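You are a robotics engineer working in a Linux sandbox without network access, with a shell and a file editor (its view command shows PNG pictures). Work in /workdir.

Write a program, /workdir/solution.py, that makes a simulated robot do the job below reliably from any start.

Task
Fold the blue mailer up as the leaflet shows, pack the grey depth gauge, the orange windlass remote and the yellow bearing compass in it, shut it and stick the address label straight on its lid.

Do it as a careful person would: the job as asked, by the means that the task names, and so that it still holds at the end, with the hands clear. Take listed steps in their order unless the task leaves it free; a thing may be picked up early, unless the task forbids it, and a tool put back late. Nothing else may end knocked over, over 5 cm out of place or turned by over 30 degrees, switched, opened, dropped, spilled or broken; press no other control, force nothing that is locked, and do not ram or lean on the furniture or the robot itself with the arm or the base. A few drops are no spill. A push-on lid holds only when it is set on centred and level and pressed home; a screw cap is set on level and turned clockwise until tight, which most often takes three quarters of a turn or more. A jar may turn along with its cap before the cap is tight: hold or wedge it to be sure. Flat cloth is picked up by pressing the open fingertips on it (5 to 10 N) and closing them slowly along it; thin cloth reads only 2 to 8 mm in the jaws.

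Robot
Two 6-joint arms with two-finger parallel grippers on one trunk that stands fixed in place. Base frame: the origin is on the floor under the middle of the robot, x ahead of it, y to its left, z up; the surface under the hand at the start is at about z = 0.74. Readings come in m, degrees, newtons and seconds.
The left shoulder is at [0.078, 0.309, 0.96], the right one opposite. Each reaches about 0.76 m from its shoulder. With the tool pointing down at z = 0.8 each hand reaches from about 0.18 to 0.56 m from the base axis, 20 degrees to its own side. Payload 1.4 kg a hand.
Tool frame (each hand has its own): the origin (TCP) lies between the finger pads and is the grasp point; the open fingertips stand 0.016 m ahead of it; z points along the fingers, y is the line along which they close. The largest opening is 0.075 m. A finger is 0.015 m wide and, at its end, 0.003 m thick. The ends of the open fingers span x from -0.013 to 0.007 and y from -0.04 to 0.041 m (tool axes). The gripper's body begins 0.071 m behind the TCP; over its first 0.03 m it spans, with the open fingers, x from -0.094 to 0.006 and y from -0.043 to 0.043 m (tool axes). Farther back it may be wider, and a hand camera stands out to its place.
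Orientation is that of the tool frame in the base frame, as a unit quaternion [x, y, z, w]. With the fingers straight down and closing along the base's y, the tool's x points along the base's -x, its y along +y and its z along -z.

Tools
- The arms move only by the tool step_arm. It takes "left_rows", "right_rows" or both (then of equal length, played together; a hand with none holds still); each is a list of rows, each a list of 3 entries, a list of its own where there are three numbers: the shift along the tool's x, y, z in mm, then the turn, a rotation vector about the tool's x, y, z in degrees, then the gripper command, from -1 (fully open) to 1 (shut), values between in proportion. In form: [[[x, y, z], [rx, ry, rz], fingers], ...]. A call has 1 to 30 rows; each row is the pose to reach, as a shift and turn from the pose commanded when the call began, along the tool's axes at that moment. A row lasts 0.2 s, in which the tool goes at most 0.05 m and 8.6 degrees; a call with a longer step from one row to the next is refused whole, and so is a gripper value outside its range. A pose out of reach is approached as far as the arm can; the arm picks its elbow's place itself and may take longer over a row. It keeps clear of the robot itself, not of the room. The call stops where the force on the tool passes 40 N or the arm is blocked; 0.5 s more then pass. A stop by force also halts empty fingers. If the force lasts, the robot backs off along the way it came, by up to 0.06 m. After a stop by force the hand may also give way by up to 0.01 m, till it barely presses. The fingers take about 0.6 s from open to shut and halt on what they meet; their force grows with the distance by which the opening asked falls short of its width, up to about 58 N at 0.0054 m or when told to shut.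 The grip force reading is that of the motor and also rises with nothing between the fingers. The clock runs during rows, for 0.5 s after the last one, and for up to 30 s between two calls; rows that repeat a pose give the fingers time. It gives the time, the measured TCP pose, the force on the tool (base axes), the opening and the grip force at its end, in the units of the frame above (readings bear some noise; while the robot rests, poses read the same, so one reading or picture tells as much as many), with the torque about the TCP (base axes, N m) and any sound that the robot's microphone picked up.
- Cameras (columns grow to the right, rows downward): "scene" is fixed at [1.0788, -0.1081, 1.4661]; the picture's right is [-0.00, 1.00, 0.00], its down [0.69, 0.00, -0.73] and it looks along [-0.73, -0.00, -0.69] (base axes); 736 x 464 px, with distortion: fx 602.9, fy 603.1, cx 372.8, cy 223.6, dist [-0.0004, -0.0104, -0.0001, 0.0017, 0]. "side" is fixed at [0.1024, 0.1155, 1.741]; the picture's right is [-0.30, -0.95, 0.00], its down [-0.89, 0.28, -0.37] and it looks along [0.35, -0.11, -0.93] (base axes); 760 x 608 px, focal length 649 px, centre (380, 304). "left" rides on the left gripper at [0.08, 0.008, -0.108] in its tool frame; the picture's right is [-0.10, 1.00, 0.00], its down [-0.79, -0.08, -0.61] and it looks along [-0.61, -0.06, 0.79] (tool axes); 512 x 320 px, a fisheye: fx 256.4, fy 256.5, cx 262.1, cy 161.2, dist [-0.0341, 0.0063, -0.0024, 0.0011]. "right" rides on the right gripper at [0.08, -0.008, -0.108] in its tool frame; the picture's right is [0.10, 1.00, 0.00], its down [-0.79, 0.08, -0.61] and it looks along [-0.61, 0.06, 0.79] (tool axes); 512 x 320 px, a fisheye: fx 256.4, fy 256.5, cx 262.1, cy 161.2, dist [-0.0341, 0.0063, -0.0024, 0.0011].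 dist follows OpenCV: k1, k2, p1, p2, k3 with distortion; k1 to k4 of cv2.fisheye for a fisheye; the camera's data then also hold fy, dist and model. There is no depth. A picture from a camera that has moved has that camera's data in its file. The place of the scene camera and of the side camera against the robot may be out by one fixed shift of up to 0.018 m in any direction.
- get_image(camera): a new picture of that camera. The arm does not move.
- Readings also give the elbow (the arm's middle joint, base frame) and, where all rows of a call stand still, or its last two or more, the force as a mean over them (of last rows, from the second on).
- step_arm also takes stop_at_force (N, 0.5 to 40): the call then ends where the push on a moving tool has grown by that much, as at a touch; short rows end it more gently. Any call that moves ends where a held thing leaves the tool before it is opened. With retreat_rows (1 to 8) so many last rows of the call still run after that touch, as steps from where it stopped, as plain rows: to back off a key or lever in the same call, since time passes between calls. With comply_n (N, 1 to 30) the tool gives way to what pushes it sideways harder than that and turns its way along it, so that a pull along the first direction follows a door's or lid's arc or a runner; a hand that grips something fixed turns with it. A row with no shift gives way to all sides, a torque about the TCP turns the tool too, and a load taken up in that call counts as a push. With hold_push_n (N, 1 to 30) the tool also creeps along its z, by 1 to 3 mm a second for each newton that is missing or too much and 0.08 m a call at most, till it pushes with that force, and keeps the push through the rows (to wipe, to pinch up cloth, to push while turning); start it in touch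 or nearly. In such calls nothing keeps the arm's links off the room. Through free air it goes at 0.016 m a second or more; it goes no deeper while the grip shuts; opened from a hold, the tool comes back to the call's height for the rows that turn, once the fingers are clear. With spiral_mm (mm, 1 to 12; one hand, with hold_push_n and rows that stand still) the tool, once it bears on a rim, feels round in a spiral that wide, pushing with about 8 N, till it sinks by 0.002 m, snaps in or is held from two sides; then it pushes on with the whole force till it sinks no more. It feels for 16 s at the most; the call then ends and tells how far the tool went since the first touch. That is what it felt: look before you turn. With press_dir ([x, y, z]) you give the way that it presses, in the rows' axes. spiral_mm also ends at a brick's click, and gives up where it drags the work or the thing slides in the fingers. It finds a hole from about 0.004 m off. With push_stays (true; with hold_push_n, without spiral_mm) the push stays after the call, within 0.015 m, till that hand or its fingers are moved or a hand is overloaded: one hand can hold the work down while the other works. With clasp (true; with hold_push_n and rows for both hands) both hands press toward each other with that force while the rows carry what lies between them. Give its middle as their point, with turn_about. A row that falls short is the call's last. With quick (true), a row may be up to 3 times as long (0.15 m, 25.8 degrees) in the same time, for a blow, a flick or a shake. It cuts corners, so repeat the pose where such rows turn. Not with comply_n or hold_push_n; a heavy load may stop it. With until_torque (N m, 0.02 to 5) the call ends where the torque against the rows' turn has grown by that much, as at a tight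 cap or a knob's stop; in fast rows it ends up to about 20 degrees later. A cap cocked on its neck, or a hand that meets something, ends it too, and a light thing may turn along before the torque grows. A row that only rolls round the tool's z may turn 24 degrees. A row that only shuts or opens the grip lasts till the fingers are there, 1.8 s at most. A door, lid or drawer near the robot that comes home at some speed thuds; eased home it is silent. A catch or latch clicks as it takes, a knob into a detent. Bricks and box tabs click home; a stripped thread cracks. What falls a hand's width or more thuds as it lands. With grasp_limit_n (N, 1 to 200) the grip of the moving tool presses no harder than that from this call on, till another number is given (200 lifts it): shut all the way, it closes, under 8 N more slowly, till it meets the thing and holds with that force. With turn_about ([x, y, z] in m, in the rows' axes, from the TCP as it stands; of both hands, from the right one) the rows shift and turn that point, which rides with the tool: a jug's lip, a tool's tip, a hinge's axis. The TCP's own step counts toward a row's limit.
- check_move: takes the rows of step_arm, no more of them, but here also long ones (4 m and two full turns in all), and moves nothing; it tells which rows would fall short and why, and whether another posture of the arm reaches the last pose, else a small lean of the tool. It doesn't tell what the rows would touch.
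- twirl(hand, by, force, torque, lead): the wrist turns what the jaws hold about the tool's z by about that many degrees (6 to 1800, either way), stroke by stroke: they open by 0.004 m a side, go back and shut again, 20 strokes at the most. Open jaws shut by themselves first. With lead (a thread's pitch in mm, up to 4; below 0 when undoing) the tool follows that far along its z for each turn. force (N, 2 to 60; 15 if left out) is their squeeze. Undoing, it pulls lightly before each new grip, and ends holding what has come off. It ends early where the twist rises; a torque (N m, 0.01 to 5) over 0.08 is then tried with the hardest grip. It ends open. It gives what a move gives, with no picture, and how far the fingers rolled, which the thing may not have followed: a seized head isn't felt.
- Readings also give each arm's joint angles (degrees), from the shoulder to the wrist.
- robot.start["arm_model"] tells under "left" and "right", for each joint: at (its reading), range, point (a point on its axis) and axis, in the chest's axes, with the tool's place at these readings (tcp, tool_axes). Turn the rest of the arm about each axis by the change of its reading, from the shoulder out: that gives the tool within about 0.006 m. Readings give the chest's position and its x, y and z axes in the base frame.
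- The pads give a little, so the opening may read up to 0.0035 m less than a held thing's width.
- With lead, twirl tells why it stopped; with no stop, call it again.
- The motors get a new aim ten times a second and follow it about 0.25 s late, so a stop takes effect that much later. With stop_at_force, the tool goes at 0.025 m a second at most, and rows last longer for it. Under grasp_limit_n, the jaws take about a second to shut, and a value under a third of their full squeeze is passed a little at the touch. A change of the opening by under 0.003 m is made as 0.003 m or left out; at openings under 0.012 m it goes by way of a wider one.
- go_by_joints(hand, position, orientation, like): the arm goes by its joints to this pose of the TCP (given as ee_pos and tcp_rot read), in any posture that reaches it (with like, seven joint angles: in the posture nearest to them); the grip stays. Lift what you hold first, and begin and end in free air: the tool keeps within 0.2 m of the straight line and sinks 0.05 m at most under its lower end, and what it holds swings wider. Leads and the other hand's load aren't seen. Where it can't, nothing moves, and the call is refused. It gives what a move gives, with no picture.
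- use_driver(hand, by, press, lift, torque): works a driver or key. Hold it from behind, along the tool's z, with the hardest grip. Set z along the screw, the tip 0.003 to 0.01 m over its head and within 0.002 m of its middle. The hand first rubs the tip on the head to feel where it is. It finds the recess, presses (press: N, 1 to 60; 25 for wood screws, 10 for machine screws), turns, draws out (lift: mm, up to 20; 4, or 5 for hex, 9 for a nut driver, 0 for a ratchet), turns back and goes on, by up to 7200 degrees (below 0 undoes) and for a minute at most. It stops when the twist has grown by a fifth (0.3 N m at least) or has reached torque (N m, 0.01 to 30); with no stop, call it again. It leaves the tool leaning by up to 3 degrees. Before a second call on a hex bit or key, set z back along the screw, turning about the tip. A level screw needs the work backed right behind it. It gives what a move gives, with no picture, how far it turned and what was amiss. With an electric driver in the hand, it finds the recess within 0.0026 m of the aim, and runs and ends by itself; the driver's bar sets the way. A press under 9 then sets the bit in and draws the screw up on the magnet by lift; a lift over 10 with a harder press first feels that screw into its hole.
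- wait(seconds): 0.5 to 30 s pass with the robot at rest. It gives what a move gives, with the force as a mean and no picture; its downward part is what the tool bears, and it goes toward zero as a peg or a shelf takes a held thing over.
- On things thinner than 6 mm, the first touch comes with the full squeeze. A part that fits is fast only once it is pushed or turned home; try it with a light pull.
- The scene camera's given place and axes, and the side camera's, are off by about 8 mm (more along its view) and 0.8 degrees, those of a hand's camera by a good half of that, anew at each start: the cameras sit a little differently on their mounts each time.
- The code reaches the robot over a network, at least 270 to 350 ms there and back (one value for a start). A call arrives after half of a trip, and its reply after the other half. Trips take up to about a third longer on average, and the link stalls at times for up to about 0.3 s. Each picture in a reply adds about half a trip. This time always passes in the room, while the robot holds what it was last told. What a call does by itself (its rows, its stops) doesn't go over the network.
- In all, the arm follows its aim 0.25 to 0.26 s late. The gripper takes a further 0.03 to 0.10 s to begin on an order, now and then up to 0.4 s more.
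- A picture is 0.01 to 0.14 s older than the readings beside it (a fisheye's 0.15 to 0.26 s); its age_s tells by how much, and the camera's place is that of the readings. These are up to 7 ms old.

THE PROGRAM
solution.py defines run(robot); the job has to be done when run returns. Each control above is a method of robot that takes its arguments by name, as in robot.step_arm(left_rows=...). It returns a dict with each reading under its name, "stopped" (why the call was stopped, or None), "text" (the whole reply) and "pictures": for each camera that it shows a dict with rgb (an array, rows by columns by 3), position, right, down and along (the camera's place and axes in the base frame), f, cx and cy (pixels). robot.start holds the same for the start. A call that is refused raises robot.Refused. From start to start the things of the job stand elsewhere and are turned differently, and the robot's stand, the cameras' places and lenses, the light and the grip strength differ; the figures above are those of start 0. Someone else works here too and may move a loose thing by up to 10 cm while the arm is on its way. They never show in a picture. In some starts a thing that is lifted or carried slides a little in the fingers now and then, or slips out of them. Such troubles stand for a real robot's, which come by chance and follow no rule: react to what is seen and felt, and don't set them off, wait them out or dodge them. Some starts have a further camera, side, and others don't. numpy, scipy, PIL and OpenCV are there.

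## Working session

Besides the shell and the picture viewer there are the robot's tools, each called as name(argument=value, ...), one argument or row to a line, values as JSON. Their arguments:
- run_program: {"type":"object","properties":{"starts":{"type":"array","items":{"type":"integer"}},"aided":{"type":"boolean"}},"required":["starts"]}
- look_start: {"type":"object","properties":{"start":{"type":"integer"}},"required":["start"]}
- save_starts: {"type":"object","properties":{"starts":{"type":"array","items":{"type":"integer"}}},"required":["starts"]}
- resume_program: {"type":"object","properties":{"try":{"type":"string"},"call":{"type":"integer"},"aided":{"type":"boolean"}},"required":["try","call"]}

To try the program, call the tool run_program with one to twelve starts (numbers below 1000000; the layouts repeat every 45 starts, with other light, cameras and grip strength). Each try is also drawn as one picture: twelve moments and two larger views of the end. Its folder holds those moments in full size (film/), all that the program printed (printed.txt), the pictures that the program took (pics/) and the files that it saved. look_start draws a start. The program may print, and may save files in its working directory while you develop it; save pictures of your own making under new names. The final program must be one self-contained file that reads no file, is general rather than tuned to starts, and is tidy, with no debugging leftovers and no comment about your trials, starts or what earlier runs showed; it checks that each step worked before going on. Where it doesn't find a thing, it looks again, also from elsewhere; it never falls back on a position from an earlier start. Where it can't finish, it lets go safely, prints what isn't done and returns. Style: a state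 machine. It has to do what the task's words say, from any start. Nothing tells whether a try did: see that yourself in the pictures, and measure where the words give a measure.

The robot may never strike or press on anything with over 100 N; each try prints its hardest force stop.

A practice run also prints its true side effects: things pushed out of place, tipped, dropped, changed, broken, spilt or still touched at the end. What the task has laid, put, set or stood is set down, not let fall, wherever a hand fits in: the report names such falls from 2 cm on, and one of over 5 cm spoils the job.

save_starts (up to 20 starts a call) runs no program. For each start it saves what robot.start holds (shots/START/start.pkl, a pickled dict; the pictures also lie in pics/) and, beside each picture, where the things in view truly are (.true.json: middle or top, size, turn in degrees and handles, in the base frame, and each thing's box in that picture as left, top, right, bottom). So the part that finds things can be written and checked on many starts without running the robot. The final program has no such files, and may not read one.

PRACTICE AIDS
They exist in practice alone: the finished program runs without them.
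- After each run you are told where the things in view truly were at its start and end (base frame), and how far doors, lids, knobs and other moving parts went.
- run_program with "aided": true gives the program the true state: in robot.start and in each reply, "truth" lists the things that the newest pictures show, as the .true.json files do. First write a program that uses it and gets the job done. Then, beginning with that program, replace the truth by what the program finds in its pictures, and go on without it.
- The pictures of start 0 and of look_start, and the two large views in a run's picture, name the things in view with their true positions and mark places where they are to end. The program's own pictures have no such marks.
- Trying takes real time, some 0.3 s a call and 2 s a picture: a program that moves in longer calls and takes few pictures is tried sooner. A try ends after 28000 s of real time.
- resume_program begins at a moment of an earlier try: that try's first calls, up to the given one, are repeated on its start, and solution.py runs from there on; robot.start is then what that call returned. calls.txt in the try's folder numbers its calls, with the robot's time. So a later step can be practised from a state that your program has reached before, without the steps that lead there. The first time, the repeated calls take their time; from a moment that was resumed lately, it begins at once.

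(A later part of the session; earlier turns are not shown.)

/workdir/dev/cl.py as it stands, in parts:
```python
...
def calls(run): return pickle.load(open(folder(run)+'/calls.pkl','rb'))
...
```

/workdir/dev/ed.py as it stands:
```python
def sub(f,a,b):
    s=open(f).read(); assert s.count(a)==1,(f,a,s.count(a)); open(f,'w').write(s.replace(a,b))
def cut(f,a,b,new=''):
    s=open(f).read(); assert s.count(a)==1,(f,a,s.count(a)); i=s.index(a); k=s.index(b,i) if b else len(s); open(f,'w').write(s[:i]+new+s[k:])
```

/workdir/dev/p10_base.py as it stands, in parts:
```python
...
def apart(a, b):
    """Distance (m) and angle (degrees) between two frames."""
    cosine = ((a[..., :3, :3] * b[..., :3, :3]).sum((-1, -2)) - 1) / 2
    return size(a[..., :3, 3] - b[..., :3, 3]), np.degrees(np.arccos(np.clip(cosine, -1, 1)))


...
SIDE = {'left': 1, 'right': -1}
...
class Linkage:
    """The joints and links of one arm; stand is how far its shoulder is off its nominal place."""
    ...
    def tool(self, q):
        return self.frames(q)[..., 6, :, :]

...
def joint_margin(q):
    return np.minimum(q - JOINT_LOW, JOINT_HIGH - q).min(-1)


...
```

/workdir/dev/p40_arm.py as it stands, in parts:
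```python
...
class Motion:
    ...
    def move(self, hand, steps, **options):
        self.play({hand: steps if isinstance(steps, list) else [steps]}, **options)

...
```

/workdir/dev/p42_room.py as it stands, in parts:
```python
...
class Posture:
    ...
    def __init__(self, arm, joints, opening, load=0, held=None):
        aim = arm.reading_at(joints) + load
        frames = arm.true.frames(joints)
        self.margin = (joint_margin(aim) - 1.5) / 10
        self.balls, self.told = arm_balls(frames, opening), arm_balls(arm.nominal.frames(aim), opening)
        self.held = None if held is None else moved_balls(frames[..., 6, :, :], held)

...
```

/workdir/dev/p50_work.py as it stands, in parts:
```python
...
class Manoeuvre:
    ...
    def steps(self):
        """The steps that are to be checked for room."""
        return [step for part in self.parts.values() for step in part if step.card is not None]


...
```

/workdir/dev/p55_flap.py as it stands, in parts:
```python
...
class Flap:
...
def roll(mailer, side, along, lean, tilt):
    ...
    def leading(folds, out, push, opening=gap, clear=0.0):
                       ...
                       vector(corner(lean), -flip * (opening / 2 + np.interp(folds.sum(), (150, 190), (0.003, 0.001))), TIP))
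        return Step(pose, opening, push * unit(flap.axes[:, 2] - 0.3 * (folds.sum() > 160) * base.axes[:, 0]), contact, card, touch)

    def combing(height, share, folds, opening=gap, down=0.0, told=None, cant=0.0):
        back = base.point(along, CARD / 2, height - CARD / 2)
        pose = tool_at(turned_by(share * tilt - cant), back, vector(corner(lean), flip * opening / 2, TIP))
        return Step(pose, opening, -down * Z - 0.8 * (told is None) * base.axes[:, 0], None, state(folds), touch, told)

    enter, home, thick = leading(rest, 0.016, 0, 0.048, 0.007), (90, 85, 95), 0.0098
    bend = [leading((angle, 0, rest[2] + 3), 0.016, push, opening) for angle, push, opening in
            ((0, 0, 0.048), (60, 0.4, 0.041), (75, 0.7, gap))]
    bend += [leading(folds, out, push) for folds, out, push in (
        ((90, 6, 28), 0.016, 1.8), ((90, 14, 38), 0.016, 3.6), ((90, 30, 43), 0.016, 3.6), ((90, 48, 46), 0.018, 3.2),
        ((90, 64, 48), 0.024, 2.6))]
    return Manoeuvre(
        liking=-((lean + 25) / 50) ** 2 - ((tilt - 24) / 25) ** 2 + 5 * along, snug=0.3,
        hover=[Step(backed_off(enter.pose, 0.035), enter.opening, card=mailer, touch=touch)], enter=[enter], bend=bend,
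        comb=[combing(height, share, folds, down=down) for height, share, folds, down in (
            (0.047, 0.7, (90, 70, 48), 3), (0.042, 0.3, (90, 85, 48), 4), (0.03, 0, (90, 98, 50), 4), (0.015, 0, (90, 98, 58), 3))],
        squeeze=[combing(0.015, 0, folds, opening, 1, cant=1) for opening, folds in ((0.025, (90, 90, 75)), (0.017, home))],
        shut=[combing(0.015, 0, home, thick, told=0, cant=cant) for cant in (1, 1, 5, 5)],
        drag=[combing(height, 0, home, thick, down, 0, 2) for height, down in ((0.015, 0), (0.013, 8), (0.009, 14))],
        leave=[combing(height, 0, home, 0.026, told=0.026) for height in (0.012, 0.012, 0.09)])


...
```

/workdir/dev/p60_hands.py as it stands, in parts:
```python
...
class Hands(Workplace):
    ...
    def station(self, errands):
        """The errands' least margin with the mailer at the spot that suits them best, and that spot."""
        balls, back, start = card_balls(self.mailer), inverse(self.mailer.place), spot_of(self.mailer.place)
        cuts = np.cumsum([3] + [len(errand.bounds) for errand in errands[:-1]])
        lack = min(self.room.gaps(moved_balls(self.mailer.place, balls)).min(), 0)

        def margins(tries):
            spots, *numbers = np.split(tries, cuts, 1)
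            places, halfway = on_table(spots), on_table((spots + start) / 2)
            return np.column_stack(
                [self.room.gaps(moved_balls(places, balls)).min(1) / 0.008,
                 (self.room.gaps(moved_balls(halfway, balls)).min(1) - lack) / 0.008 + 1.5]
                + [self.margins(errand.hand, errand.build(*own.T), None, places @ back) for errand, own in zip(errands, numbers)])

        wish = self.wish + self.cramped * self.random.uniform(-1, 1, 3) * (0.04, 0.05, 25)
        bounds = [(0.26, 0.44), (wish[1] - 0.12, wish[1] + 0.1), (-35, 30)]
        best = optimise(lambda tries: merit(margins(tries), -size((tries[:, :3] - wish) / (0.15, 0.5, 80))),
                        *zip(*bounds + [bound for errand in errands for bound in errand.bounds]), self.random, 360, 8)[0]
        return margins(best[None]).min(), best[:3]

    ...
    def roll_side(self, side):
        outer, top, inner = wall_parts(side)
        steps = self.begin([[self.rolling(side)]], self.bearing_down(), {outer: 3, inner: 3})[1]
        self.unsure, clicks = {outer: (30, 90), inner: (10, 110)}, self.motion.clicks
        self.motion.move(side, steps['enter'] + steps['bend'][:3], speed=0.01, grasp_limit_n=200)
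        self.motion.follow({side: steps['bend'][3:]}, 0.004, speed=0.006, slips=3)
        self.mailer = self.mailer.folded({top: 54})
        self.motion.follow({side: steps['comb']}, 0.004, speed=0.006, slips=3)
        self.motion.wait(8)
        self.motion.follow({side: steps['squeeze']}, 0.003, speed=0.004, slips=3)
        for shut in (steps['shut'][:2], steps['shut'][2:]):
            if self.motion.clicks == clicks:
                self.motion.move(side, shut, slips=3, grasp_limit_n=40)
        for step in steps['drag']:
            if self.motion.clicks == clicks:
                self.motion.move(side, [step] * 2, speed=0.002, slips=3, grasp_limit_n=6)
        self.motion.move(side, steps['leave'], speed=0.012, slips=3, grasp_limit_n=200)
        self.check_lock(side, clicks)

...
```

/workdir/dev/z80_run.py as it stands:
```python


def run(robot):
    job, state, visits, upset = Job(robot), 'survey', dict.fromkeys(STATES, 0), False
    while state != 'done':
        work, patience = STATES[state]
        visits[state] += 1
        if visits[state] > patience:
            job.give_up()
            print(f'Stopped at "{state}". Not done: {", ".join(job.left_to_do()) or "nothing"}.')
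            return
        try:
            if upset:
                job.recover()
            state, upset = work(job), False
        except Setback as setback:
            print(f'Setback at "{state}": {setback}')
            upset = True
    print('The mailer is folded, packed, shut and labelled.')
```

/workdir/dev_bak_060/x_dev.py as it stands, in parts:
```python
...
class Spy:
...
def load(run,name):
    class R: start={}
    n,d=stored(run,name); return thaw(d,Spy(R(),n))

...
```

```bash
cd /workdir/dev; cat p40_arm.py; cat x_dev.py; cat ed.py dry.py
```

```text
# ---------------------------------------------------------------- moving the arms

STIFFNESS = np.radians([80, 80, 80, 10, 10, 10.0])
FRICTION = np.array([0.16, 0.38, 0.25, 0.24, 0.26, 0.22])
SLACK = np.array([0.15, 0.15, 0.2, 0.25, 0.2, 0.25])
SAG = np.array([0, 0.05, 0.08, 0.45, 0.28, 0])
LINK_MASSES = np.array([0, 1.2, 0.98, 0.47, 0.36, 0.6])
LINK_CENTRES = np.array([(0, 0, 0), (0, 0, 0.13), (0.12, 0, 0.05), (0.06, 0, 0.05), (0.03, 0, 0), (0.08, 0, 0)])


class Setback(Exception):
    """A step did not go as it should."""


def gravity_torque(frames):
    borne = np.triu(np.ones((6, 6))) * LINK_MASSES
    centres = borne @ carry(frames[..., :6, :, :], LINK_CENTRES)
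    twists = joint_twists(frames)
    return -9.81 * (twists[..., 2] * borne.sum(1) + (twists[..., 3:] * cross(centres, Z)).sum(-1))


class Step:
    """A true pose of the tool with its opening, and the force that the point `at` is to exert there.

    `card` is the mailer as it will then be, `touch` names the panels that the fingers may touch, and `told` is the
    opening asked for where it differs from the one expected. A step that is `loose` does not move with the mailer.
    """

    loose = False

    def __init__(self, pose, opening, force=(0, 0, 0), at=None, card=None, touch=(), told=None, moment=(0, 0, 0)):
        self.pose, self.opening, self.force, self.moment = pose, opening, np.asarray(force, float), np.asarray(moment, float)
        self.at = carry(pose, (0, 0, TIP)) if at is None else at
        self.card, self.touch, self.told = card, touch, opening if told is None else told

    def boosted(self, factor):
        return Step(self.pose, self.opening, self.force * factor, self.at, self.card, self.touch, self.told, self.moment)

    def moved(self, m):
        m = np.eye(4) if self.loose else m
        return Step(m @ self.pose, self.opening, turned(m, self.force), carry(m, self.at), self.card, self.touch, self.told,
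                    turned(m, self.moment))

    def yielding(self, frames):
        """How far each joint's aim has to lie beyond its place for the force."""
        return (joint_torques(frames, self.at, self.force) + (joint_twists(frames)[..., 3:] * self.moment[..., None, :]).sum(-1)) / STIFFNESS


class Arm:
    """One arm: what it was last told, and how its readings relate to where it truly is."""

    def __init__(self, hand, reading):
        self.hand = hand
        self.nominal, self.true = Linkage(hand), Linkage(hand)
        self.read(reading)
        self.aim, self.grip = self.reading.copy(), self.opening
        self.errors = np.array([np.zeros(6), SAG])
        self.mount = np.eye(4)
        self.seen, self.trim, self.heading, self.load, self.bias = np.zeros((5, 6))
        self.goal, self.step, self.adrift = self.reading.copy(), None, False

    def read(self, reading):
        self.reading = self.nominal.solve(pose_of(self.hand, reading))[0]
        self.opening = reading[self.hand + '_opening']
        self.squeeze = reading[self.hand + '_grasp_force']
        self.force = np.array(reading[self.hand + '_ft_force'])

    def error(self, q):
        """How far the joints truly are from these readings: by a fixed amount, and by the weight on each."""
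        return self.errors[0] + self.errors[1] * gravity_torque(self.nominal.frames(q)) + self.seen

    def joints_at(self, q):
        return q + self.error(q)

    def reading_at(self, joints):
        return joints - self.error(joints - self.errors[0])

    @property
    def joints(self):
        return self.joints_at(self.reading)

    @property
    def pose(self):
        return self.true.tool(self.joints)

    @property
    def meant(self):
        """The true pose that the arm was last sent to."""
        return self.true.tool(self.joints_at(self.goal))

    def row(self, goal, load, opening):
        """The aim that brings the joints to goal against their friction and a load."""
        self.heading = np.where(abs(goal - self.goal) > 0.02, np.sign(goal - self.goal), self.heading)
        self.goal, self.load = goal, load
        return np.clip(goal + load + self.trim + FRICTION * self.heading, JOINT_LOW + 0.3, JOINT_HIGH - 0.3), opening

    def resync(self):
        self.aim, self.goal = self.reading.copy(), self.reading.copy()
        self.heading, self.load = np.zeros((2, 6))
        self.adrift = True


class Motion:
    """Plays steps on the robot and keeps both arms' state."""

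    def __init__(self, robot):
        self.robot, self.reply, self.clicks = robot, robot.start, 0
        self.arms = {hand: Arm(hand, robot.start) for hand in SIDE}

    def order(self, tool, **arguments):
        try:
            self.reply = reply = getattr(self.robot, tool)(**arguments)
        except self.robot.Refused as refusal:
            for hand in SIDE:
                if hand + '_rows' in arguments:
                    self.arms[hand].resync()
            raise Setback(f'a move was refused: {refusal}')
        self.clicks += sum(line.count('click') for line in reply['text'].splitlines() if line.startswith('heard'))
        for arm in self.arms.values():
            arm.read(reply)

    def wait(self, seconds):
        self.order('wait', seconds=seconds)

    def anchor(self, hand):
        """In free air: tells the robot outright where the arm is to be, so that both count their moves from there."""
        arm = self.arms[hand]
        arm.resync()
        pose = arm.nominal.tool(arm.aim)
        with contextlib.suppress(Setback):
            self.order('go_by_joints', hand=hand, position=pose[:3, 3].tolist(), like=self.reply[hand + '_joint angles'],
                       orientation=Rotation.from_matrix(pose[:3, :3]).as_quat().tolist())
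            arm.trim, arm.adrift = np.zeros(6), False

    def rows_for(self, paths, speed, rate):
        """The rows for each hand, and for each row the number of the step that it leads to."""
        rows, numbers, shares = {hand: [] for hand in paths}, [], np.linspace(0, 1, 5)[:, None]
        for k in range(max(len(path) for path in paths.values())):
            legs, count = {}, 1
            for hand, path in paths.items():
                arm, step = self.arms[hand], path[min(k, len(path) - 1)]
                joints = arm.true.solve(step.pose)[0]
                goal, load = arm.reading_at(joints), step.yielding(arm.true.frames(joints))
                arm.bias = arm.bias * load.any()
                load = load + arm.bias
                legs[hand] = (arm.goal, goal, arm.load, load, step.told)
                for extra, most, most_turn in ((0, speed, rate), (1, 0.035, 6.5)):
                    poses = arm.nominal.tool((arm.goal + extra * arm.load) * (1 - shares) + (goal + extra * load) * shares)
                    way, angle = 4 * np.max(apart(poses[:-1], poses[1:]), axis=1)
                    count = max(count, math.ceil(max(way / most, angle / most_turn) - 0.01))
            for hand, (a, b, load_a, load_b, opening) in legs.items():
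                for t in np.arange(1, count + 1) / count:
                    rows[hand].append(self.arms[hand].row(a + t * (b - a), load_a + t * (load_b - load_a), opening))
            numbers += [k] * count
        return rows, numbers

    def play(self, paths, speed=0.03, rate=6.5, slips=0, **options):
        """Goes through the steps of one or both hands.

        speed (m) and rate (degrees) are the most for one row; slips is how often a hold may be lost on the way.
        """
        rows, numbers = self.rows_for(paths, speed, rate)
        for k in range(0, len(numbers), 30):
            call = {}
            for hand, aims in rows.items():
                arm = self.arms[hand]
                back = inverse(arm.nominal.tool(arm.aim))
                moves = [(back @ arm.nominal.tool(q), opening) for q, opening in aims[k:k + 30]]
                call[hand + '_rows'] = [[(m[:3, 3] * 1000).tolist(), np.degrees(rotvec(m[:3, :3])).tolist(),
                                         float(np.clip(1 - 2 * opening / OPEN, -1, 1))] for m, opening in moves]
                arm.aim, arm.grip = aims[k:k + 30][-1]
            self.order('step_arm', **call, **options)
            if self.reply['stopped'] or 'out of reach' in self.reply['text']:
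                holds = {hand: [arm.step] for hand, arm in self.arms.items() if hand not in paths and arm.load.any()}
                for hand in SIDE if self.reply['stopped'] else paths:
                    self.arms[hand].resync()
                slip = re.search(r'row (\d+).*left the tool', self.reply['stopped'] or '')
                if slip and slips:
                    rest = {hand: path[min(numbers[k + int(slip[1]) - 1], len(path) - 1):] for hand, path in paths.items()}
                    return self.play(rest | holds, speed, rate, slips - 1, **options)
                raise Setback(self.reply['stopped'] or 'the arm fell short of a pose')
        for hand, path in paths.items():
            self.arms[hand].step = path[-1]

    def move(self, hand, steps, **options):
        self.play({hand: steps if isinstance(steps, list) else [steps]}, **options)

    def bear(self, hand, steps, boost=1.0, **options):
        """Goes through steps that push on something, with as much more or less force as it takes to keep up."""
        arm = self.arms[hand]
        for step in steps:
            self.move(hand, step.boosted(boost), **options)
            if size(step.force) > 0.5:
                torques = joint_torques(arm.true.frames(arm.joints), step.at, step.force)
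                lack = torques @ (arm.goal - arm.reading) / (torques @ (torques / STIFFNESS))
                boost = float(np.clip(boost + 0.5 * lack, 0.3, 2.2))
        return boost

    def follow(self, paths, within=0.0015, **options):
        """Goes through the steps one by one, and makes up for what the first hand lags behind them."""
        arm = self.arms[next(iter(paths))]
        for steps in zip(*paths.values()):
            for attempt in range(3):
                self.play({name: [step] for name, step in zip(paths, steps)}, **options)
                if size(carry(arm.pose, (0, 0, TIP)) - carry(arm.meant, (0, 0, TIP))) < within:
                    break
                arm.bias = np.clip(arm.bias + 0.7 * (arm.goal - arm.reading), -3, 3)

    def settle(self, hands, within=0.0012):
        """In free air: takes up what the joints still lack of their goal."""
        for attempt in range(3):
            paths = {}
            for hand in hands:
                arm = self.arms[hand]
                pose, (way, angle) = arm.meant, apart(arm.pose, arm.meant)
                lack = arm.goal - arm.reading
                if abs(lack).max() > 4:
                    arm.resync()
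                    paths[hand] = [Step(pose, arm.grip)]
                elif way > within or angle > 0.6:
                    arm.trim = np.clip(arm.trim + 0.8 * lack, -2, 2)
                    arm.goal = np.where(abs(lack) > 0.08, arm.reading, arm.goal)
                    paths[hand] = [Step(pose, arm.grip)]
            if not paths:
                return
            self.play(paths)


# ---- development harness
import sys, pickle, glob, os, time, traceback, collections
np.set_printoptions(precision=3,suppress=True,linewidth=200)
SHORT=lambda n:n.replace('blue mailer ','').replace('lid wing','wing').replace('wall top','top').replace(' wall','').replace('lid tuck','tuck').replace('tuck flap','tuck')
ABB=lambda k:k.replace('right ','R').replace('left ','L').replace(' ear','E').replace('front','fr').replace('back','bk')
class Spy:
    def __init__(s,robot,n=0): s.r=robot; s.n=n; s.truth={}; s.log=[]; s.job=None; s.fresh={}
    def __getattr__(s,k):
        a=getattr(s.r,k)
        if k in('start','Refused') or not callable(a): return a
        def f(**kw):
            try: r=a(**kw)
            finally: s.n+=1
            if k=='get_image':
                for t in r.get('truth') or []: s.truth[t['name']]=t; s.fresh[t['name']]=s.n
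                s.log.append(dict(n=s.n,cam=kw['camera'],truth=r.get('truth'),state=freeze(s.job)))
            elif r.get('stopped') or any(w in r.get('text','') for w in('out of reach','sound','click','heard')): P('  !!',s.n,r.get('stopped'),[l[:150] for l in r['text'].split('\n') if not l.startswith(('left_','right_','chest','time','stopped'))])
            return r
        return f
LINES=[]
def P(*a): LINES.append(' '.join(str(x) for x in a))
def freeze(j):
    def plain(o):
        if isinstance(o,dict): return {k:plain(v) for k,v in o.items() if k not in('robot','pictures','truth','arm_model','random','letting_go','step','hoist','taken')}
        if isinstance(o,(list,tuple)): return type(o)(plain(v) for v in o)
        if type(o).__name__=='View': return dict(__cls='View',**{k:v for k,v in o.__dict__.items() if k in('size','focal','centre','fisheye','dist','nominal','camera')})
        if type(o).__name__ in('Arm','Motion','Eyes','Room','Mailer','Linkage') or o is j: return dict(__cls=type(o).__name__,**plain({k:v for k,v in o.__dict__.items() if not(k=='arms' and o is not j)}))
        if isinstance(o,np.ndarray): return o.copy()
        return o
    return plain(j)
def thaw(d,robot,cls=None):
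    def build(o):
        if isinstance(o,dict) and '__cls' in o:
            x=object.__new__((cls or Dev) if o is d else globals()[o['__cls']]); x.__dict__.update({k:build(v) for k,v in o.items() if k!='__cls'}); return x
        if isinstance(o,dict): return {k:build(v) for k,v in o.items()}
        if isinstance(o,(list,tuple)): return type(o)(build(v) for v in o)
        return o.copy() if isinstance(o,np.ndarray) else o
    j=build(d)
    for a in j.arms.values(): a.step=None
    for v in getattr(j.eyes,'last',{}).values(): v.mask=np.zeros(v.size[::-1],np.uint8)
    j.motion.arms=j.eyes.arms=j.arms; j.motion.robot=j.eyes.robot=robot; j.random=np.random.default_rng(1); j.letting_go=None; j.hoist=None
    for k,v in DEFAULTS.items(): j.__dict__.setdefault(k,copy.copy(v))
    return j
DEFAULTS={'cramped':False,'labelled':False,'taken':None}
def true_folds(j): return {SHORT(t['name']):t['now'] for t in j.motion.robot.truth.values() if 'now' in t}
def brief(F): return ' '.join('%s=%.0f'%(ABB(k),v) for k,v in F.items() if abs(v)>=1.5 and not 88.5<v<91.5 or k in('lid',) and abs(v)>1.5)
def errs(j):
    T=true_folds(j); F=j.motion.robot.fresh
    return ' '.join('%s %.0f/%.0f'%(ABB(k),j.mailer.folds[k],v) for k,v in T.items() if abs(v-j.mailer.folds[k])>2.5 and k.split()[-1] not in('top',) and not(k.split()[0] in j.locked and 'inner' in k))
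def tr(j,n):
    t=j.motion.robot.truth.get({'label':'address label'}.get(n,n))
    return '%s yaw %.0f tilt %.0f'%(t['centre'],t['yaw'],t['tilt']) if t else '-'
def sp(p): return '(%.3f %.3f %.0f)'%tuple(p)
class Dev(Job):
    def choose(s,options,hold=None):
        t=time.process_time(); r=super().choose(options,hold)
        P('  choose %.1f'%r[0],r[1].hand[0],r[1].numbers.round(3).tolist(),s.margins(r[1].hand,r[1].build(*r[1].numbers[:,None]))[0].round(1) if r[0]<.7 else '',*(('help %.1f'%r[2].margin,r[2].numbers.round(2).tolist()) if r[2] else ()),'%.0fs'%(time.process_time()-t)); return r
    def station(s,errands):
        t=time.process_time(); r=super().station(errands); P('  station %.1f'%r[0],sp(r[1]),errands[0].hand[0],'%.0fs'%(time.process_time()-t)); return r
    def slide(s,spot):
        r=super().slide(spot); P('  slide',r,sp(spot),'->',sp(spot_of(s.mailer.place))); return r
    def look(s,views,*a,**k):
        f=super().look(views,*a,**k); R=k.get('ranges') or {}
        P('  ',s.motion.robot.n,'look',''.join(v.camera[0] for v in views),'q%.2f'%f.quality,sp(spot_of(s.mailer.place)),' '.join('%s=%.0f%s'%(ABB(n),f.mailer.folds[n],'' if f.shows(n) else '?') for n in R),'|',errs(s)); return f
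    def sight(s,name,views):
        r=super().sight(name,views); P('  ',s.motion.robot.n,'sight',name.split()[-1],r,'%.2f'%MATCH[0],sp(spot_of(s.places[name])) if r else '',tr(s,name)); return r
    def check_grip(s,shape,views,doubt,sag=np.eye(4)):
        e=s.arms[s.carrier].pose@inverse(s.grip)@sag; r=super().check_grip(shape,views,doubt,sag); d=inverse(e)@MATCH[1] if len(MATCH)>1 else e
        P('  ',s.motion.robot.n,'grip',r,'%.2f'%MATCH[0],(1000*d[:2,3]).round(1),'%.1f'%yaw_of(d),'expected',e[:3,3].round(3),'%.0f'%yaw_of(e),tr(s,s.item or 'label')); return r
    def grasp(s,hand,steps,*a):
        try: super().grasp(hand,steps,*a)
        finally:
            if steps['shut']: P('  ',s.motion.robot.n,'grasp',hand[0],'%.1f'%(1000*s.arms[hand].opening))
MATCH=[0]; _refine=refine
def refine(*a,**k):
    r=_refine(*a,**k); MATCH[:]=r[::-1]; return r
_wait=Motion.wait
def _spy_wait(s,seconds):
    _wait(s,seconds)
    if seconds>=3 and isinstance(s.robot,Spy) and PEEK:
        j=s.robot.job; j.eyes.view('scene'); T=true_folds(j)
        P('  ',s.robot.n,'held',' '.join('%s=%.1f'%(ABB(n),T.get(n,-99)) for n in j.unsure),' '.join('%s op %.1f lag %.1f F %s'%(h[0],1000*a.opening,1000*apart(a.pose,a.meant)[0],a.force.round()) for h,a in s.arms.items() if a.load.any()))
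Motion.wait=_spy_wait; PEEK=True
TRACED={'pinch','roll_side','seat_side','raise_side','shut_lid','lay_item','peel_label','lay_label'}
PEEKED={'seat_side','shut_lid','lay_item','peel_label','lay_label'}
_order=Motion.order; CALLS=[]
def _spy_order(s,tool,**k):
    spy=s.robot; stack=[]; f=sys._getframe(1)
    while f: stack.append(f.f_code.co_name); f=f.f_back
    line=[fr.lineno for fr in traceback.extract_stack() if fr.name in TRACED|{'push_over','crank_over','squeeze_over'}]
    try: _order(s,tool,**k)
    finally:
        if isinstance(spy,Spy) and spy.job is not None:
            j=spy.job; free=any(w in stack for w in('travel','settle','arrive','approach','recover','verify','prepare'))
            r=dict(n=spy.n,tool=tool,stack=stack[:8],line=line,t=s.reply['time'],stopped=s.reply['stopped'],args={a:b for a,b in k.items() if 'rows' not in a},rows={h:len(k.get(h+'_rows',())) for h in SIDE},
                arms={h:dict(pose=a.pose,meant=a.meant,aim=a.aim.copy(),goal=a.goal.copy(),reading=a.reading.copy(),load=np.array(a.load),force=a.force.copy(),opening=a.opening,grip=a.grip,squeeze=a.squeeze,moment=s.reply.get(h+'_moment')) for h,a in s.arms.items()},
                place=j.mailer.place if j.mailer else None)
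            if PEEK and tool=='step_arm' and not free and PEEKED&set(stack):
                reply=spy.r.get_image(camera='scene'); spy.n+=1
                r['truth']=reply.get('truth'); spy.log.append(dict(n=spy.n,cam='scene',truth=r['truth'],state=freeze(j),peek=1))
            CALLS.append(r)
Motion.order=_spy_order
def stored(run,n): return pickle.load(open('/workdir/runs/%s/cp.pkl'%run,'rb'))[n]
def drive(robot,resume=None,until='done',cls=None,patience=99,state=None):
    spy=Spy(robot); cps={}
    if resume:
        first,d=stored(*resume); spy.n=resume[1]; j=thaw(d,spy,cls); state=state or first
    else: j=(cls or Dev)(spy); state='survey'
    spy.job=j; visits=collections.Counter(); hurt=False; sets=[]; times=[]
    try:
        while state not in('done',until) and visits[state]<STATES[state][1] and len(sets)<=patience:
            visits[state]+=1
            try:
                if hurt: j.recover(); hurt=False
                cps[spy.n]=(state,freeze(j)); P('#',spy.n,state,'t%.0f cpu%.0f'%(j.motion.reply['time'],time.process_time()),'|',brief(true_folds(j)))
                state=getattr(j,STATES[state][0].__name__)()
            except Setback as e:
                w=[f.name for f in traceback.extract_tb(e.__traceback__)][1:]; P('  SETBACK',spy.n,e,'/'.join(w)); hurt=True; sets.append('%d %s: %s'%(spy.n,state,str(e)[:70]))
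        if not hurt: cps[spy.n]=(state,freeze(j))
    except Exception: P(traceback.format_exc()); print(traceback.format_exc()[-900:])
    finally:
        if type(robot).__name__!='Nobody':
            pickle.dump(cps,open('cp.pkl','wb')); pickle.dump(spy.log,open('log.pkl','wb')); pickle.dump(CALLS,open('calls.pkl','wb')); open('trace.txt','w').write('\n'.join(LINES)+'\n')
            print('END',state,spy.n,'t%.0f cpu%.0f'%(j.motion.reply['time'],time.process_time()),brief(true_folds(j))); print('\n'.join(sets[:8]))
    return j,state,sets
def sub(f,a,b):
    s=open(f).read(); assert s.count(a)==1,(f,a,s.count(a)); open(f,'w').write(s.replace(a,b))
def cut(f,a,b,new=''):
    s=open(f).read(); assert s.count(a)==1,(f,a,s.count(a)); i=s.index(a); k=s.index(b,i) if b else len(s); open(f,'w').write(s[:i]+new+s[k:])
from lib import *
import multiprocessing as mp, sys
TH=pickle.load(open('things.pkl','rb')); PEEK=False
class Nobody:
    dry=1
    class Refused(Exception): pass
    def __init__(s,i): s.start=start(i)
def order(s,tool,**k):
    s.robot.n+=1; s.reply=dict(s.reply,stopped=None,text='')
    for h,a in s.arms.items():
        if tool=='step_arm' and h+'_rows' in k:
            a.reading=a.goal.copy(); j=s.robot.job
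            a.opening=max(a.grip,a.opening if j.carrier==h and a.grip==0 and j.item else 0)
            if k.get('rate')==1.5: s.clicks+=1
Motion.order=order
_play=Motion.play
def play(s,paths,**k):
    _play(s,paths,**k)
    for h,p in paths.items():
        if p[-1].told!=p[-1].opening: s.arms[h].opening=float(p[-1].opening)
    if k.get('grasp_limit_n')==6: s.clicks+=1
Motion.play=play
class F:
    quality=1
    def shows(s,n): return True
class Dry(Dev):
    def survey(j):
        i=j.i=I[0]; T=truth(i); B,m,L,q,c=TH[i]
        j.mailer=Mailer(on_table((*T['blue mailer']['centre'][:2],T['blue mailer']['yaw']+90))); j.eyes.calibrated=True
        for h in SIDE:
            v=j.eyes.last[h]=View(j.eyes.robot.start['pictures'][h]); v.camera=h; v.nominal=inverse(j.arms[h].nominal.tool(j.arms[h].reading))@v.pose
        j.eyes.view=lambda c:j.eyes.imagine(c,[j.arms[c].pose],0.02)[0] if c in SIDE else None
        if i in(3,16,21): L=frame(np.eye(3),({3:.69,16:.635,21:.635}[i],-.05,TABLE))
        j.note('board',B); j.note('leaflet',L); t=T['address label']; j.note('label',frame(turn(Z,t['yaw']+90),(*t['centre'][:2],FEEDER_TOP)))
        for n in ITEMS: j.note(n,frame(turn(Z,T[n]['yaw']),(*T[n]['centre'][:2],BOARD_TOP)))
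        j.wish=vector(0.385,min(B[1,3]-0.34,-0.06),5)
        if len(sys.argv)>3:
            j.mailer=Mailer(on_table((.37,min(B[1,3]-.25,0),0)),{n:90. for n in NAMES[1:] if 'wing' not in n and n not in('lid','tuck')}|{'front':88,'back':88.5,'left top':80,'right top':80,'left inner':100,'right inner':100}); j.locked=list(SIDE); return 'lock the walls'
        return 'crease the flaps'
    def look(j,views,*a,**k): f=F(); f.views=views; return f
    def sight(j,name,views): j.note(name,j.places[name]); return True
    def check_grip(j,*a): return True
    def check_lid(j): j.unsure={}
    def grasp(j,hand,steps,force=25,thinnest=0): Job.grasp(j,hand,steps,force,-1)
refine=lambda views,shape,place,*a,**k:(place,1)
freeze=lambda j:None
I=[0]; OUT=[None]
def P(*a): LINES.append(' '.join(str(x) for x in a)); print(LINES[-1],file=OUT[0],flush=True)
import lib; lib.P=P; lib.refine=refine; lib.freeze=freeze; lib.PEEK=False
def one(i):
    I[0]=i; LINES.clear(); t=time.process_time(); OUT[0]=open('/workdir/dev/dry/%d.txt'%i,'w')
    j,state,sets=drive(Nobody(i),cls=Dry,until=sys.argv[2] if len(sys.argv)>2 else 'done',patience=5)
    return '%d %s calls %d slides %d cpu %.0f %s'%(i,state,j.motion.robot.n,sum('slide True' in l for l in LINES),time.process_time()-t,sets)
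if __name__=='__main__':
    with mp.Pool(2) as pool:
        for r in pool.imap(one,eval(sys.argv[1])): print(r,flush=True)
```

```bash
cd /workdir/dev; rm -rf ../dev_bak_070; mkdir ../dev_bak_070; cp p[0-9]*.py z80_run.py x_dev.py ../dev_bak_070/
cat > /tmp/e1.py <<'EOF'
from ed import *
f='p55_flap.py'
sub(f,"""    enter, home, thick = leading(rest, 0.016, 0, 0.048, 0.007), (90, 85, 95), 0.0098
    bend = [leading((angle, 0, rest[2] + 3), 0.016, push, opening) for angle, push, opening in""",
"""    enter, home, thick = leading(rest, 0.012, 0, 0.048, 0.007), (90, 85, 95), 0.0098
    bend = [leading((angle, 0, rest[2] + 3), 0.012, push, opening) for angle, push, opening in""")
sub(f,"""        ((90, 6, 28), 0.016, 1.8), ((90, 14, 38), 0.016, 3.6), ((90, 30, 43), 0.016, 3.6), ((90, 48, 46), 0.018, 3.2),
        ((90, 64, 48), 0.024, 2.6))]""",
"""        ((90, 6, 28), 0.012, 2.2), ((90, 14, 36), 0.014, 3.9), ((90, 30, 42), 0.017, 3.5), ((90, 48, 45), 0.021, 2.9),
        ((90, 64, 48), 0.026, 2.4))]""")
sub(f,"""        leave=[combing(height, 0, home, 0.026, told=0.026) for height in (0.012, 0.012, 0.09)])""",
"""        again=[combing(height, 0, home, 0.014, cant=1) for height in (0.012, 0.012, 0.018)],
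        leave=[combing(height, 0, home, 0.026, told=0.026) for height in (0.012, 0.012, 0.09)])""")
f='p60_hands.py'
cut(f,"        for shut in (steps['shut'][:2], steps['shut'][2:]):","        self.motion.move(side, steps['leave'], speed=0.012, slips=3, grasp_limit_n=200)",
"""        for again, light in (([], 6), ([(steps['again'], 6)], 11)):
            for part, force in again + [(steps['shut'][:2], 50), (steps['shut'][2:], 50)] + [([step] * 2, light) for step in steps['drag']]:
                if self.motion.clicks == clicks:
                    self.motion.move(side, part, speed=0.002, slips=3, grasp_limit_n=force)
""")
sub(f,"(wish[1] - 0.12, wish[1] + 0.1), (-35, 30)]","(wish[1] - 0.12, wish[1] + 0.1), (-55, 35)]")
f='p42_room.py'
sub(f,"        self.margin = (joint_margin(aim) - 1.5) / 10\n","        self.margin = np.minimum((joint_margin(aim) - 1.5) / 10, (15 - abs(load + 0 * aim).max(-1)) / 6)\n")
EOF
python3 /tmp/e1.py; cat t65.py | head -40; cat t66.py; cat p20_model.py
```

```text
from lib import *
L={h:Linkage(h) for h in SIDE}; R=[]
for f in glob.glob('/workdir/runs/0[67]*/calls.pkl'):
    for c in pickle.load(open(f,'rb')):
        if c['tool']!='step_arm': continue
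        for h in SIDE:
            A=c['arms'][h]
            if c['rows'][h] and A['load'].any():
                w,a=apart(L[h].tool(A['aim']),L[h].tool(A['reading'])); w2,a2=apart(L[h].tool(A['aim']),L[h].tool(A['goal']))
                R.append((round(1000*w),round(a,1),round(abs(A['aim']-A['reading']).max(),1),'plan',round(1000*w2),round(a2,1),f.split('/')[-2],c['n'],c['stack'][2],c['rows'][h],(c['stopped'] or '')[11:60]))
for r in R:
    if 'block' in r[-1]: print(*r)
ok=[r for r in R if not r[-1]]
for k in range(3):
    print(k)
    for r in sorted(ok,key=lambda r:-r[k])[:5]: print('  ',*r)
from lib import *
class Nobody: n=0; truth={}; fresh={}
run,n=sys.argv[1],int(sys.argv[2])
st,d=stored(run,n); j=thaw(d,Nobody())
print({k:sp(spot_of(v)) for k,v in j.places.items()},j.wish)
top=89.5-0.4*j.mailer.folds['lid']
options=[[hoist,j.raising(side,{'back':90}),j.rolling(side,{'back':90,side+' outer':45})] for hoist, in j.hoisting([top],top) for side in [OTHER[hoist.hand]]]
balls=card_balls(j.mailer); here=j.mailer
for yaw in (-50,-35,-20,0,20):
  for x,y in((0.33,0),(0.36,0),(0.39,0),(0.36,0.04),(0.39,0.04),(0.36,-0.04),(0.39,-0.04),(0.42,-0.04),(0.39,-0.08)):
    j.mailer=here.at(on_table((x,y,yaw))); g=j.room.gaps(moved_balls(j.mailer.place,balls)).min()
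    if g<0.002: continue
    o=options[int(yaw>-10)]
    print(x,y,yaw,'gap %.0f'%(1000*g),o[0].hand[0],[round(j.plan(e).margin,1) for e in o],flush=True)


# ---------------------------------------------------------------- the mailer
# Its own frame lies on the table under the middle of the floor panel: u (x) points to the
# back wall, v (y) to the left. Outlines are in mm, for the flat blank.

TABLE = 0.74
CARD = 0.003


def on_table(spot):
    """The frame at (x, y, yaw) on the table."""
    spot = np.asarray(spot, float)
    return frame(turn(Z, spot[..., 2]), vector(spot[..., 0], spot[..., 1], TABLE))


def spot_of(place):
    return vector(place[0, 3], place[1, 3], yaw_of(place))


def mirrored(half):
    return list(half) + [(u, -v) for u, v in reversed(half)]


def mailer_panels():
    """name: (parent, point on the crease, crease axis, outline)"""
    tuck = [(248.4, 87.5), (286, 87.5), (294.4, 85.8), (301.6, 81), (306.3, 74), (308, 65.5)]
    panels = {
        'floor': (None, (0, 0), Z, mirrored([(-61.5, 103.3), (61.5, 103.3)])),
        'front': ('floor', (-61.5, 0), Y, mirrored([(-128.3, 100), (-61.5, 100)])),
        'back': ('floor', (61.5, 0), -Y, mirrored([(61.5, 100), (128.5, 100)])),
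        'lid': ('back', (128.5, 0), -Y, mirrored([(128.5, 92), (248.4, 92)])),
        'tuck': ('lid', (248.4, 0), -Y, mirrored(tuck)),
    }
    ear = [(65, 100), (65, 155), (67.5, 157.5), (111, 157.5), (124, 133), (126.3, 100)]
    wing = [(130, 92), (133.5, 105), (144, 121), (161, 136.5), (182, 150.5), (221, 150.5), (241, 92)]
    for name, s in SIDE.items():
        for part, parent, crease, outline in (
                ('front ear', 'front', 100, [(-u, v) for u, v in ear]),
                ('back ear', 'back', 100, ear),
                ('outer', 'floor', 103.3, [(-63, 103.3), (-63, 170.3), (63, 170.3), (63, 103.3)]),
                ('top', name + ' outer', 170.3, [(-59, 170.3), (-59, 177.1), (59, 177.1), (59, 170.3)]),
                ('inner', name + ' top', 177.1, [(-58.5, 177.1), (-56.5, 242.5), (56.5, 242.5), (58.5, 177.1)]),
                ('wing', 'lid', 92, wing)):
            panels[name + ' ' + part] = (parent, (0, s * crease), s * X, [(u, s * v) for u, v in outline])
    result = {}
    for name, (parent, point, axis, outline) in panels.items():
        outline = np.array(outline, float) / 1000
        if cv2.contourArea(outline.astype(np.float32), oriented=True) < 0:
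            outline = outline[::-1]
        result[name] = (parent, np.array([point[0] / 1000, point[1] / 1000, CARD / 2]), axis, outline)
    return result


PANELS = mailer_panels()
NAMES = list(PANELS)
CREASE_POINTS, CREASE_AXES = (np.array([panel[k] for panel in PANELS.values()]) for k in (1, 2))


class Mailer:
    """Where the mailer lies, how far each crease is folded (degrees) and with what share of its full moment it resists."""

    def __init__(self, place, folds=()):
        self.place = place
        self.folds = {name: 0.0 for name in NAMES[1:]} | dict(folds)
        self.efforts = dict.fromkeys(self.folds, 0.0)

    def folded(self, folds):
        return Mailer(self.place, self.folds | folds)

    def at(self, place):
        return Mailer(place, self.folds)

    def frames(self):
        """For each panel the frame that takes it from the flat blank to where it is."""
        frames = [self.place]
        for name, own in zip(NAMES[1:], hinge(CREASE_POINTS[1:], CREASE_AXES[1:], list(self.folds.values()))):
            frames.append(frames[NAMES.index(PANELS[name][0])] @ own)
        return np.array(frames)

    def panel(self, name):
        return self.frames()[NAMES.index(name)]Traceback (most recent call last):
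  File "/tmp/e1.py", line 1, in <module>
    from ed import *
ModuleNotFoundError: No module named 'ed'
```

```bash
cd /workdir/dev; python3 - < /tmp/e1.py; export OMP_NUM_THREADS=1 OPENBLAS_NUM_THREADS=1; python3 t65.py | cut -c1-170; sed -n '/^def crank(/,/^def bearing/p' p55_flap.py | head -5
```

```text
147 23.7 13.8 plan 139 21.6 070_start13 232 begin 4 row 4 (left hand): the arm was blocked (hand on s
145 22.8 12.2 plan 139 21.5 070_start13 253 begin 5 row 5 (left hand): the arm was blocked (hand on s
141 25.3 15.6 plan 113 19.0 063_start6 715 roll_in 2 row 2 (left hand): the arm was blocked; the comma
148 24.8 13.7 plan 126 20.4 063_start9 543 roll_in 3 row 3 (left hand): the arm was blocked; the comma
143 24.3 14.1 plan 121 19.9 063_start10 530 roll_in 2 row 2 (left hand): the arm was blocked; the comma
135 21.9 12.3 plan 131 20.7 063_start13 214 begin 4 row 4 (left hand): the arm was blocked (hand on s
174 28.0 13.3 plan 108 18.3 070_start9 758 roll_side 3 row 3 (left hand): the arm was blocked; the comma
111 18.8 10.2 plan 76 11.9 070_start9 815 roll_side 1 row 1 (left hand): the arm was blocked; the comma
154 25.5 14.6 plan 131 20.8 063_start12 555 roll_in 2 row 2 (left hand): the arm was blocked; the comma
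0
   146 22.2 9.6 plan 120 18.8 063_start12 553 roll_in 2 
   143 21.8 8.4 plan 93 14.3 070_start9 808 roll_side 1 
   143 22.0 8.7 plan 93 14.3 070_start9 809 roll_side 1 
   141 21.2 8.5 plan 91 13.6 070_start9 807 roll_side 3 
   140 21.6 8.1 plan 148 22.7 070_start12 325 begin 5 
1
   140 25.6 14.7 plan 146 25.9 063_start8 498 roll_in 12 
   139 25.1 14.0 plan 146 25.9 063_start8 500 roll_in 1 
   131 23.5 12.6 plan 139 24.5 063_start8 502 roll_in 6 
   126 23.1 13.7 plan 128 22.6 063_start8 474 roll_in 8 
   124 22.7 13.1 plan 128 22.6 063_start8 476 roll_in 1 
2
   140 25.6 14.7 plan 146 25.9 063_start8 498 roll_in 12 
   139 25.1 14.0 plan 146 25.9 063_start8 500 roll_in 1 
   126 23.1 13.7 plan 128 22.6 063_start8 474 roll_in 8 
   117 21.6 13.2 plan 124 23.0 063_start13 141 pinch 16 
   124 22.7 13.1 plan 128 22.6 063_start8 476 roll_in 1 
def crank(mailer, name, creases, fold, ease, press, along, out, slant, flip, gap=0.022):
    """Takes a flap by its faces and leads it through the states of fold and of ease, bearing down meanwhile.

    creases are those that bend, from the flap inward; the last one takes the downward push.
    """
```

```bash
cd /workdir/dev; export OMP_NUM_THREADS=1 OPENBLAS_NUM_THREADS=1; cat > t68.py <<'EOF'
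from lib import *
L={h:Linkage(h) for h in SIDE}; R=collections.defaultdict(list)
for f in glob.glob('/workdir/runs/070*/calls.pkl'):
    for c in pickle.load(open(f,'rb')):
        if c['tool']!='step_arm': continue
        for h in SIDE:
            A=c['arms'][h]
            if c['rows'][h] and A['load'].any():
                w2,a2=apart(L[h].tool(A['goal']+A['load']),L[h].tool(A['goal']))
                R[[s for s in c['stack'] if s not in('play','move','follow','bear','_spy_order','order')][0]].append((1000*w2,a2,abs(A['load']).max()))
for k,v in R.items():
    v=np.array(v); print(k,len(v),np.percentile(v,[50,75,90,100],axis=0).T.round().tolist())
EOF
python3 t68.py; grep -n "SHUT_HAND =" -A8 p15_body.py | head -30
```

```text
pinch 320 [[48.0, 57.0, 75.0, 135.0], [7.0, 10.0, 14.0, 23.0], [5.0, 8.0, 10.0, 14.0]]
begin 159 [[56.0, 70.0, 95.0, 144.0], [9.0, 12.0, 16.0, 22.0], [6.0, 7.0, 9.0, 11.0]]
push_over 392 [[7.0, 22.0, 35.0, 107.0], [1.0, 4.0, 7.0, 17.0], [1.0, 3.0, 6.0, 9.0]]
crank_over 72 [[1.0, 19.0, 26.0, 38.0], [0.0, 4.0, 6.0, 7.0], [0.0, 2.0, 4.0, 5.0]]
hoist_back 22 [[25.0, 29.0, 33.0, 53.0], [5.0, 6.0, 7.0, 10.0], [3.0, 4.0, 4.0, 6.0]]
raise_side 39 [[3.0, 3.0, 4.0, 4.0], [1.0, 1.0, 1.0, 1.0], [0.0, 0.0, 1.0, 1.0]]
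roll_side 1253 [[17.0, 25.0, 61.0, 108.0], [3.0, 4.0, 10.0, 18.0], [2.0, 3.0, 4.0, 10.0]]
lay_item 23 [[10.0, 14.0, 15.0, 17.0], [2.0, 2.0, 3.0, 3.0], [1.0, 1.0, 2.0, 2.0]]
squeeze_over 14 [[3.0, 3.0, 3.0, 3.0], [0.0, 0.0, 1.0, 1.0], [0.0, 0.0, 0.0, 0.0]]
shut_lid 114 [[12.0, 15.0, 20.0, 47.0], [2.0, 3.0, 4.0, 10.0], [2.0, 3.0, 3.0, 4.0]]
recover 6 [[26.0, 27.0, 27.0, 27.0], [6.0, 6.0, 6.0, 6.0], [4.0, 4.0, 4.0, 4.0]]
seat_side 18 [[73.0, 112.0, 113.0, 147.0], [11.0, 17.0, 17.0, 24.0], [6.0, 9.0, 9.0, 10.0]]
26:SHUT_HAND = np.vstack([FINGER, FINGER * (1, -1, 1, 1), PALM])
27-JAW = np.r_[np.ones(len(FINGER)), -np.ones(len(FINGER)), np.zeros(len(PALM))]
28-ARM = ((1, np.array(row_of_balls((0, 0, 0), (0, 0, UPPER_ARM), 0.045, 6))),
29-       (2, np.array(row_of_balls((0.04, 0, 0.055), (0.21, 0, 0.06), 0.042, 5) + [(0.245, 0, 0.06, 0.048)]
30-                    + [ball for s in (-1, 1) for ball in ((0.025, 0.043 * s, 0.047, 0.045), (0, 0.025 * s, 0, 0.045))])),
31-       (3, np.array([(0.074, 0, 0.06, 0.04), (0.035, 0, 0.05, 0.036)])))
32-HAND = len(SHUT_HAND)
33-BASE = np.array([(0.0325, 0, 0.83), (0.1325, 0.43, 0.035)])
34-TRUNK = np.array([(0, 0, 1.2), (0.105, 0.345, 0.4)])
```

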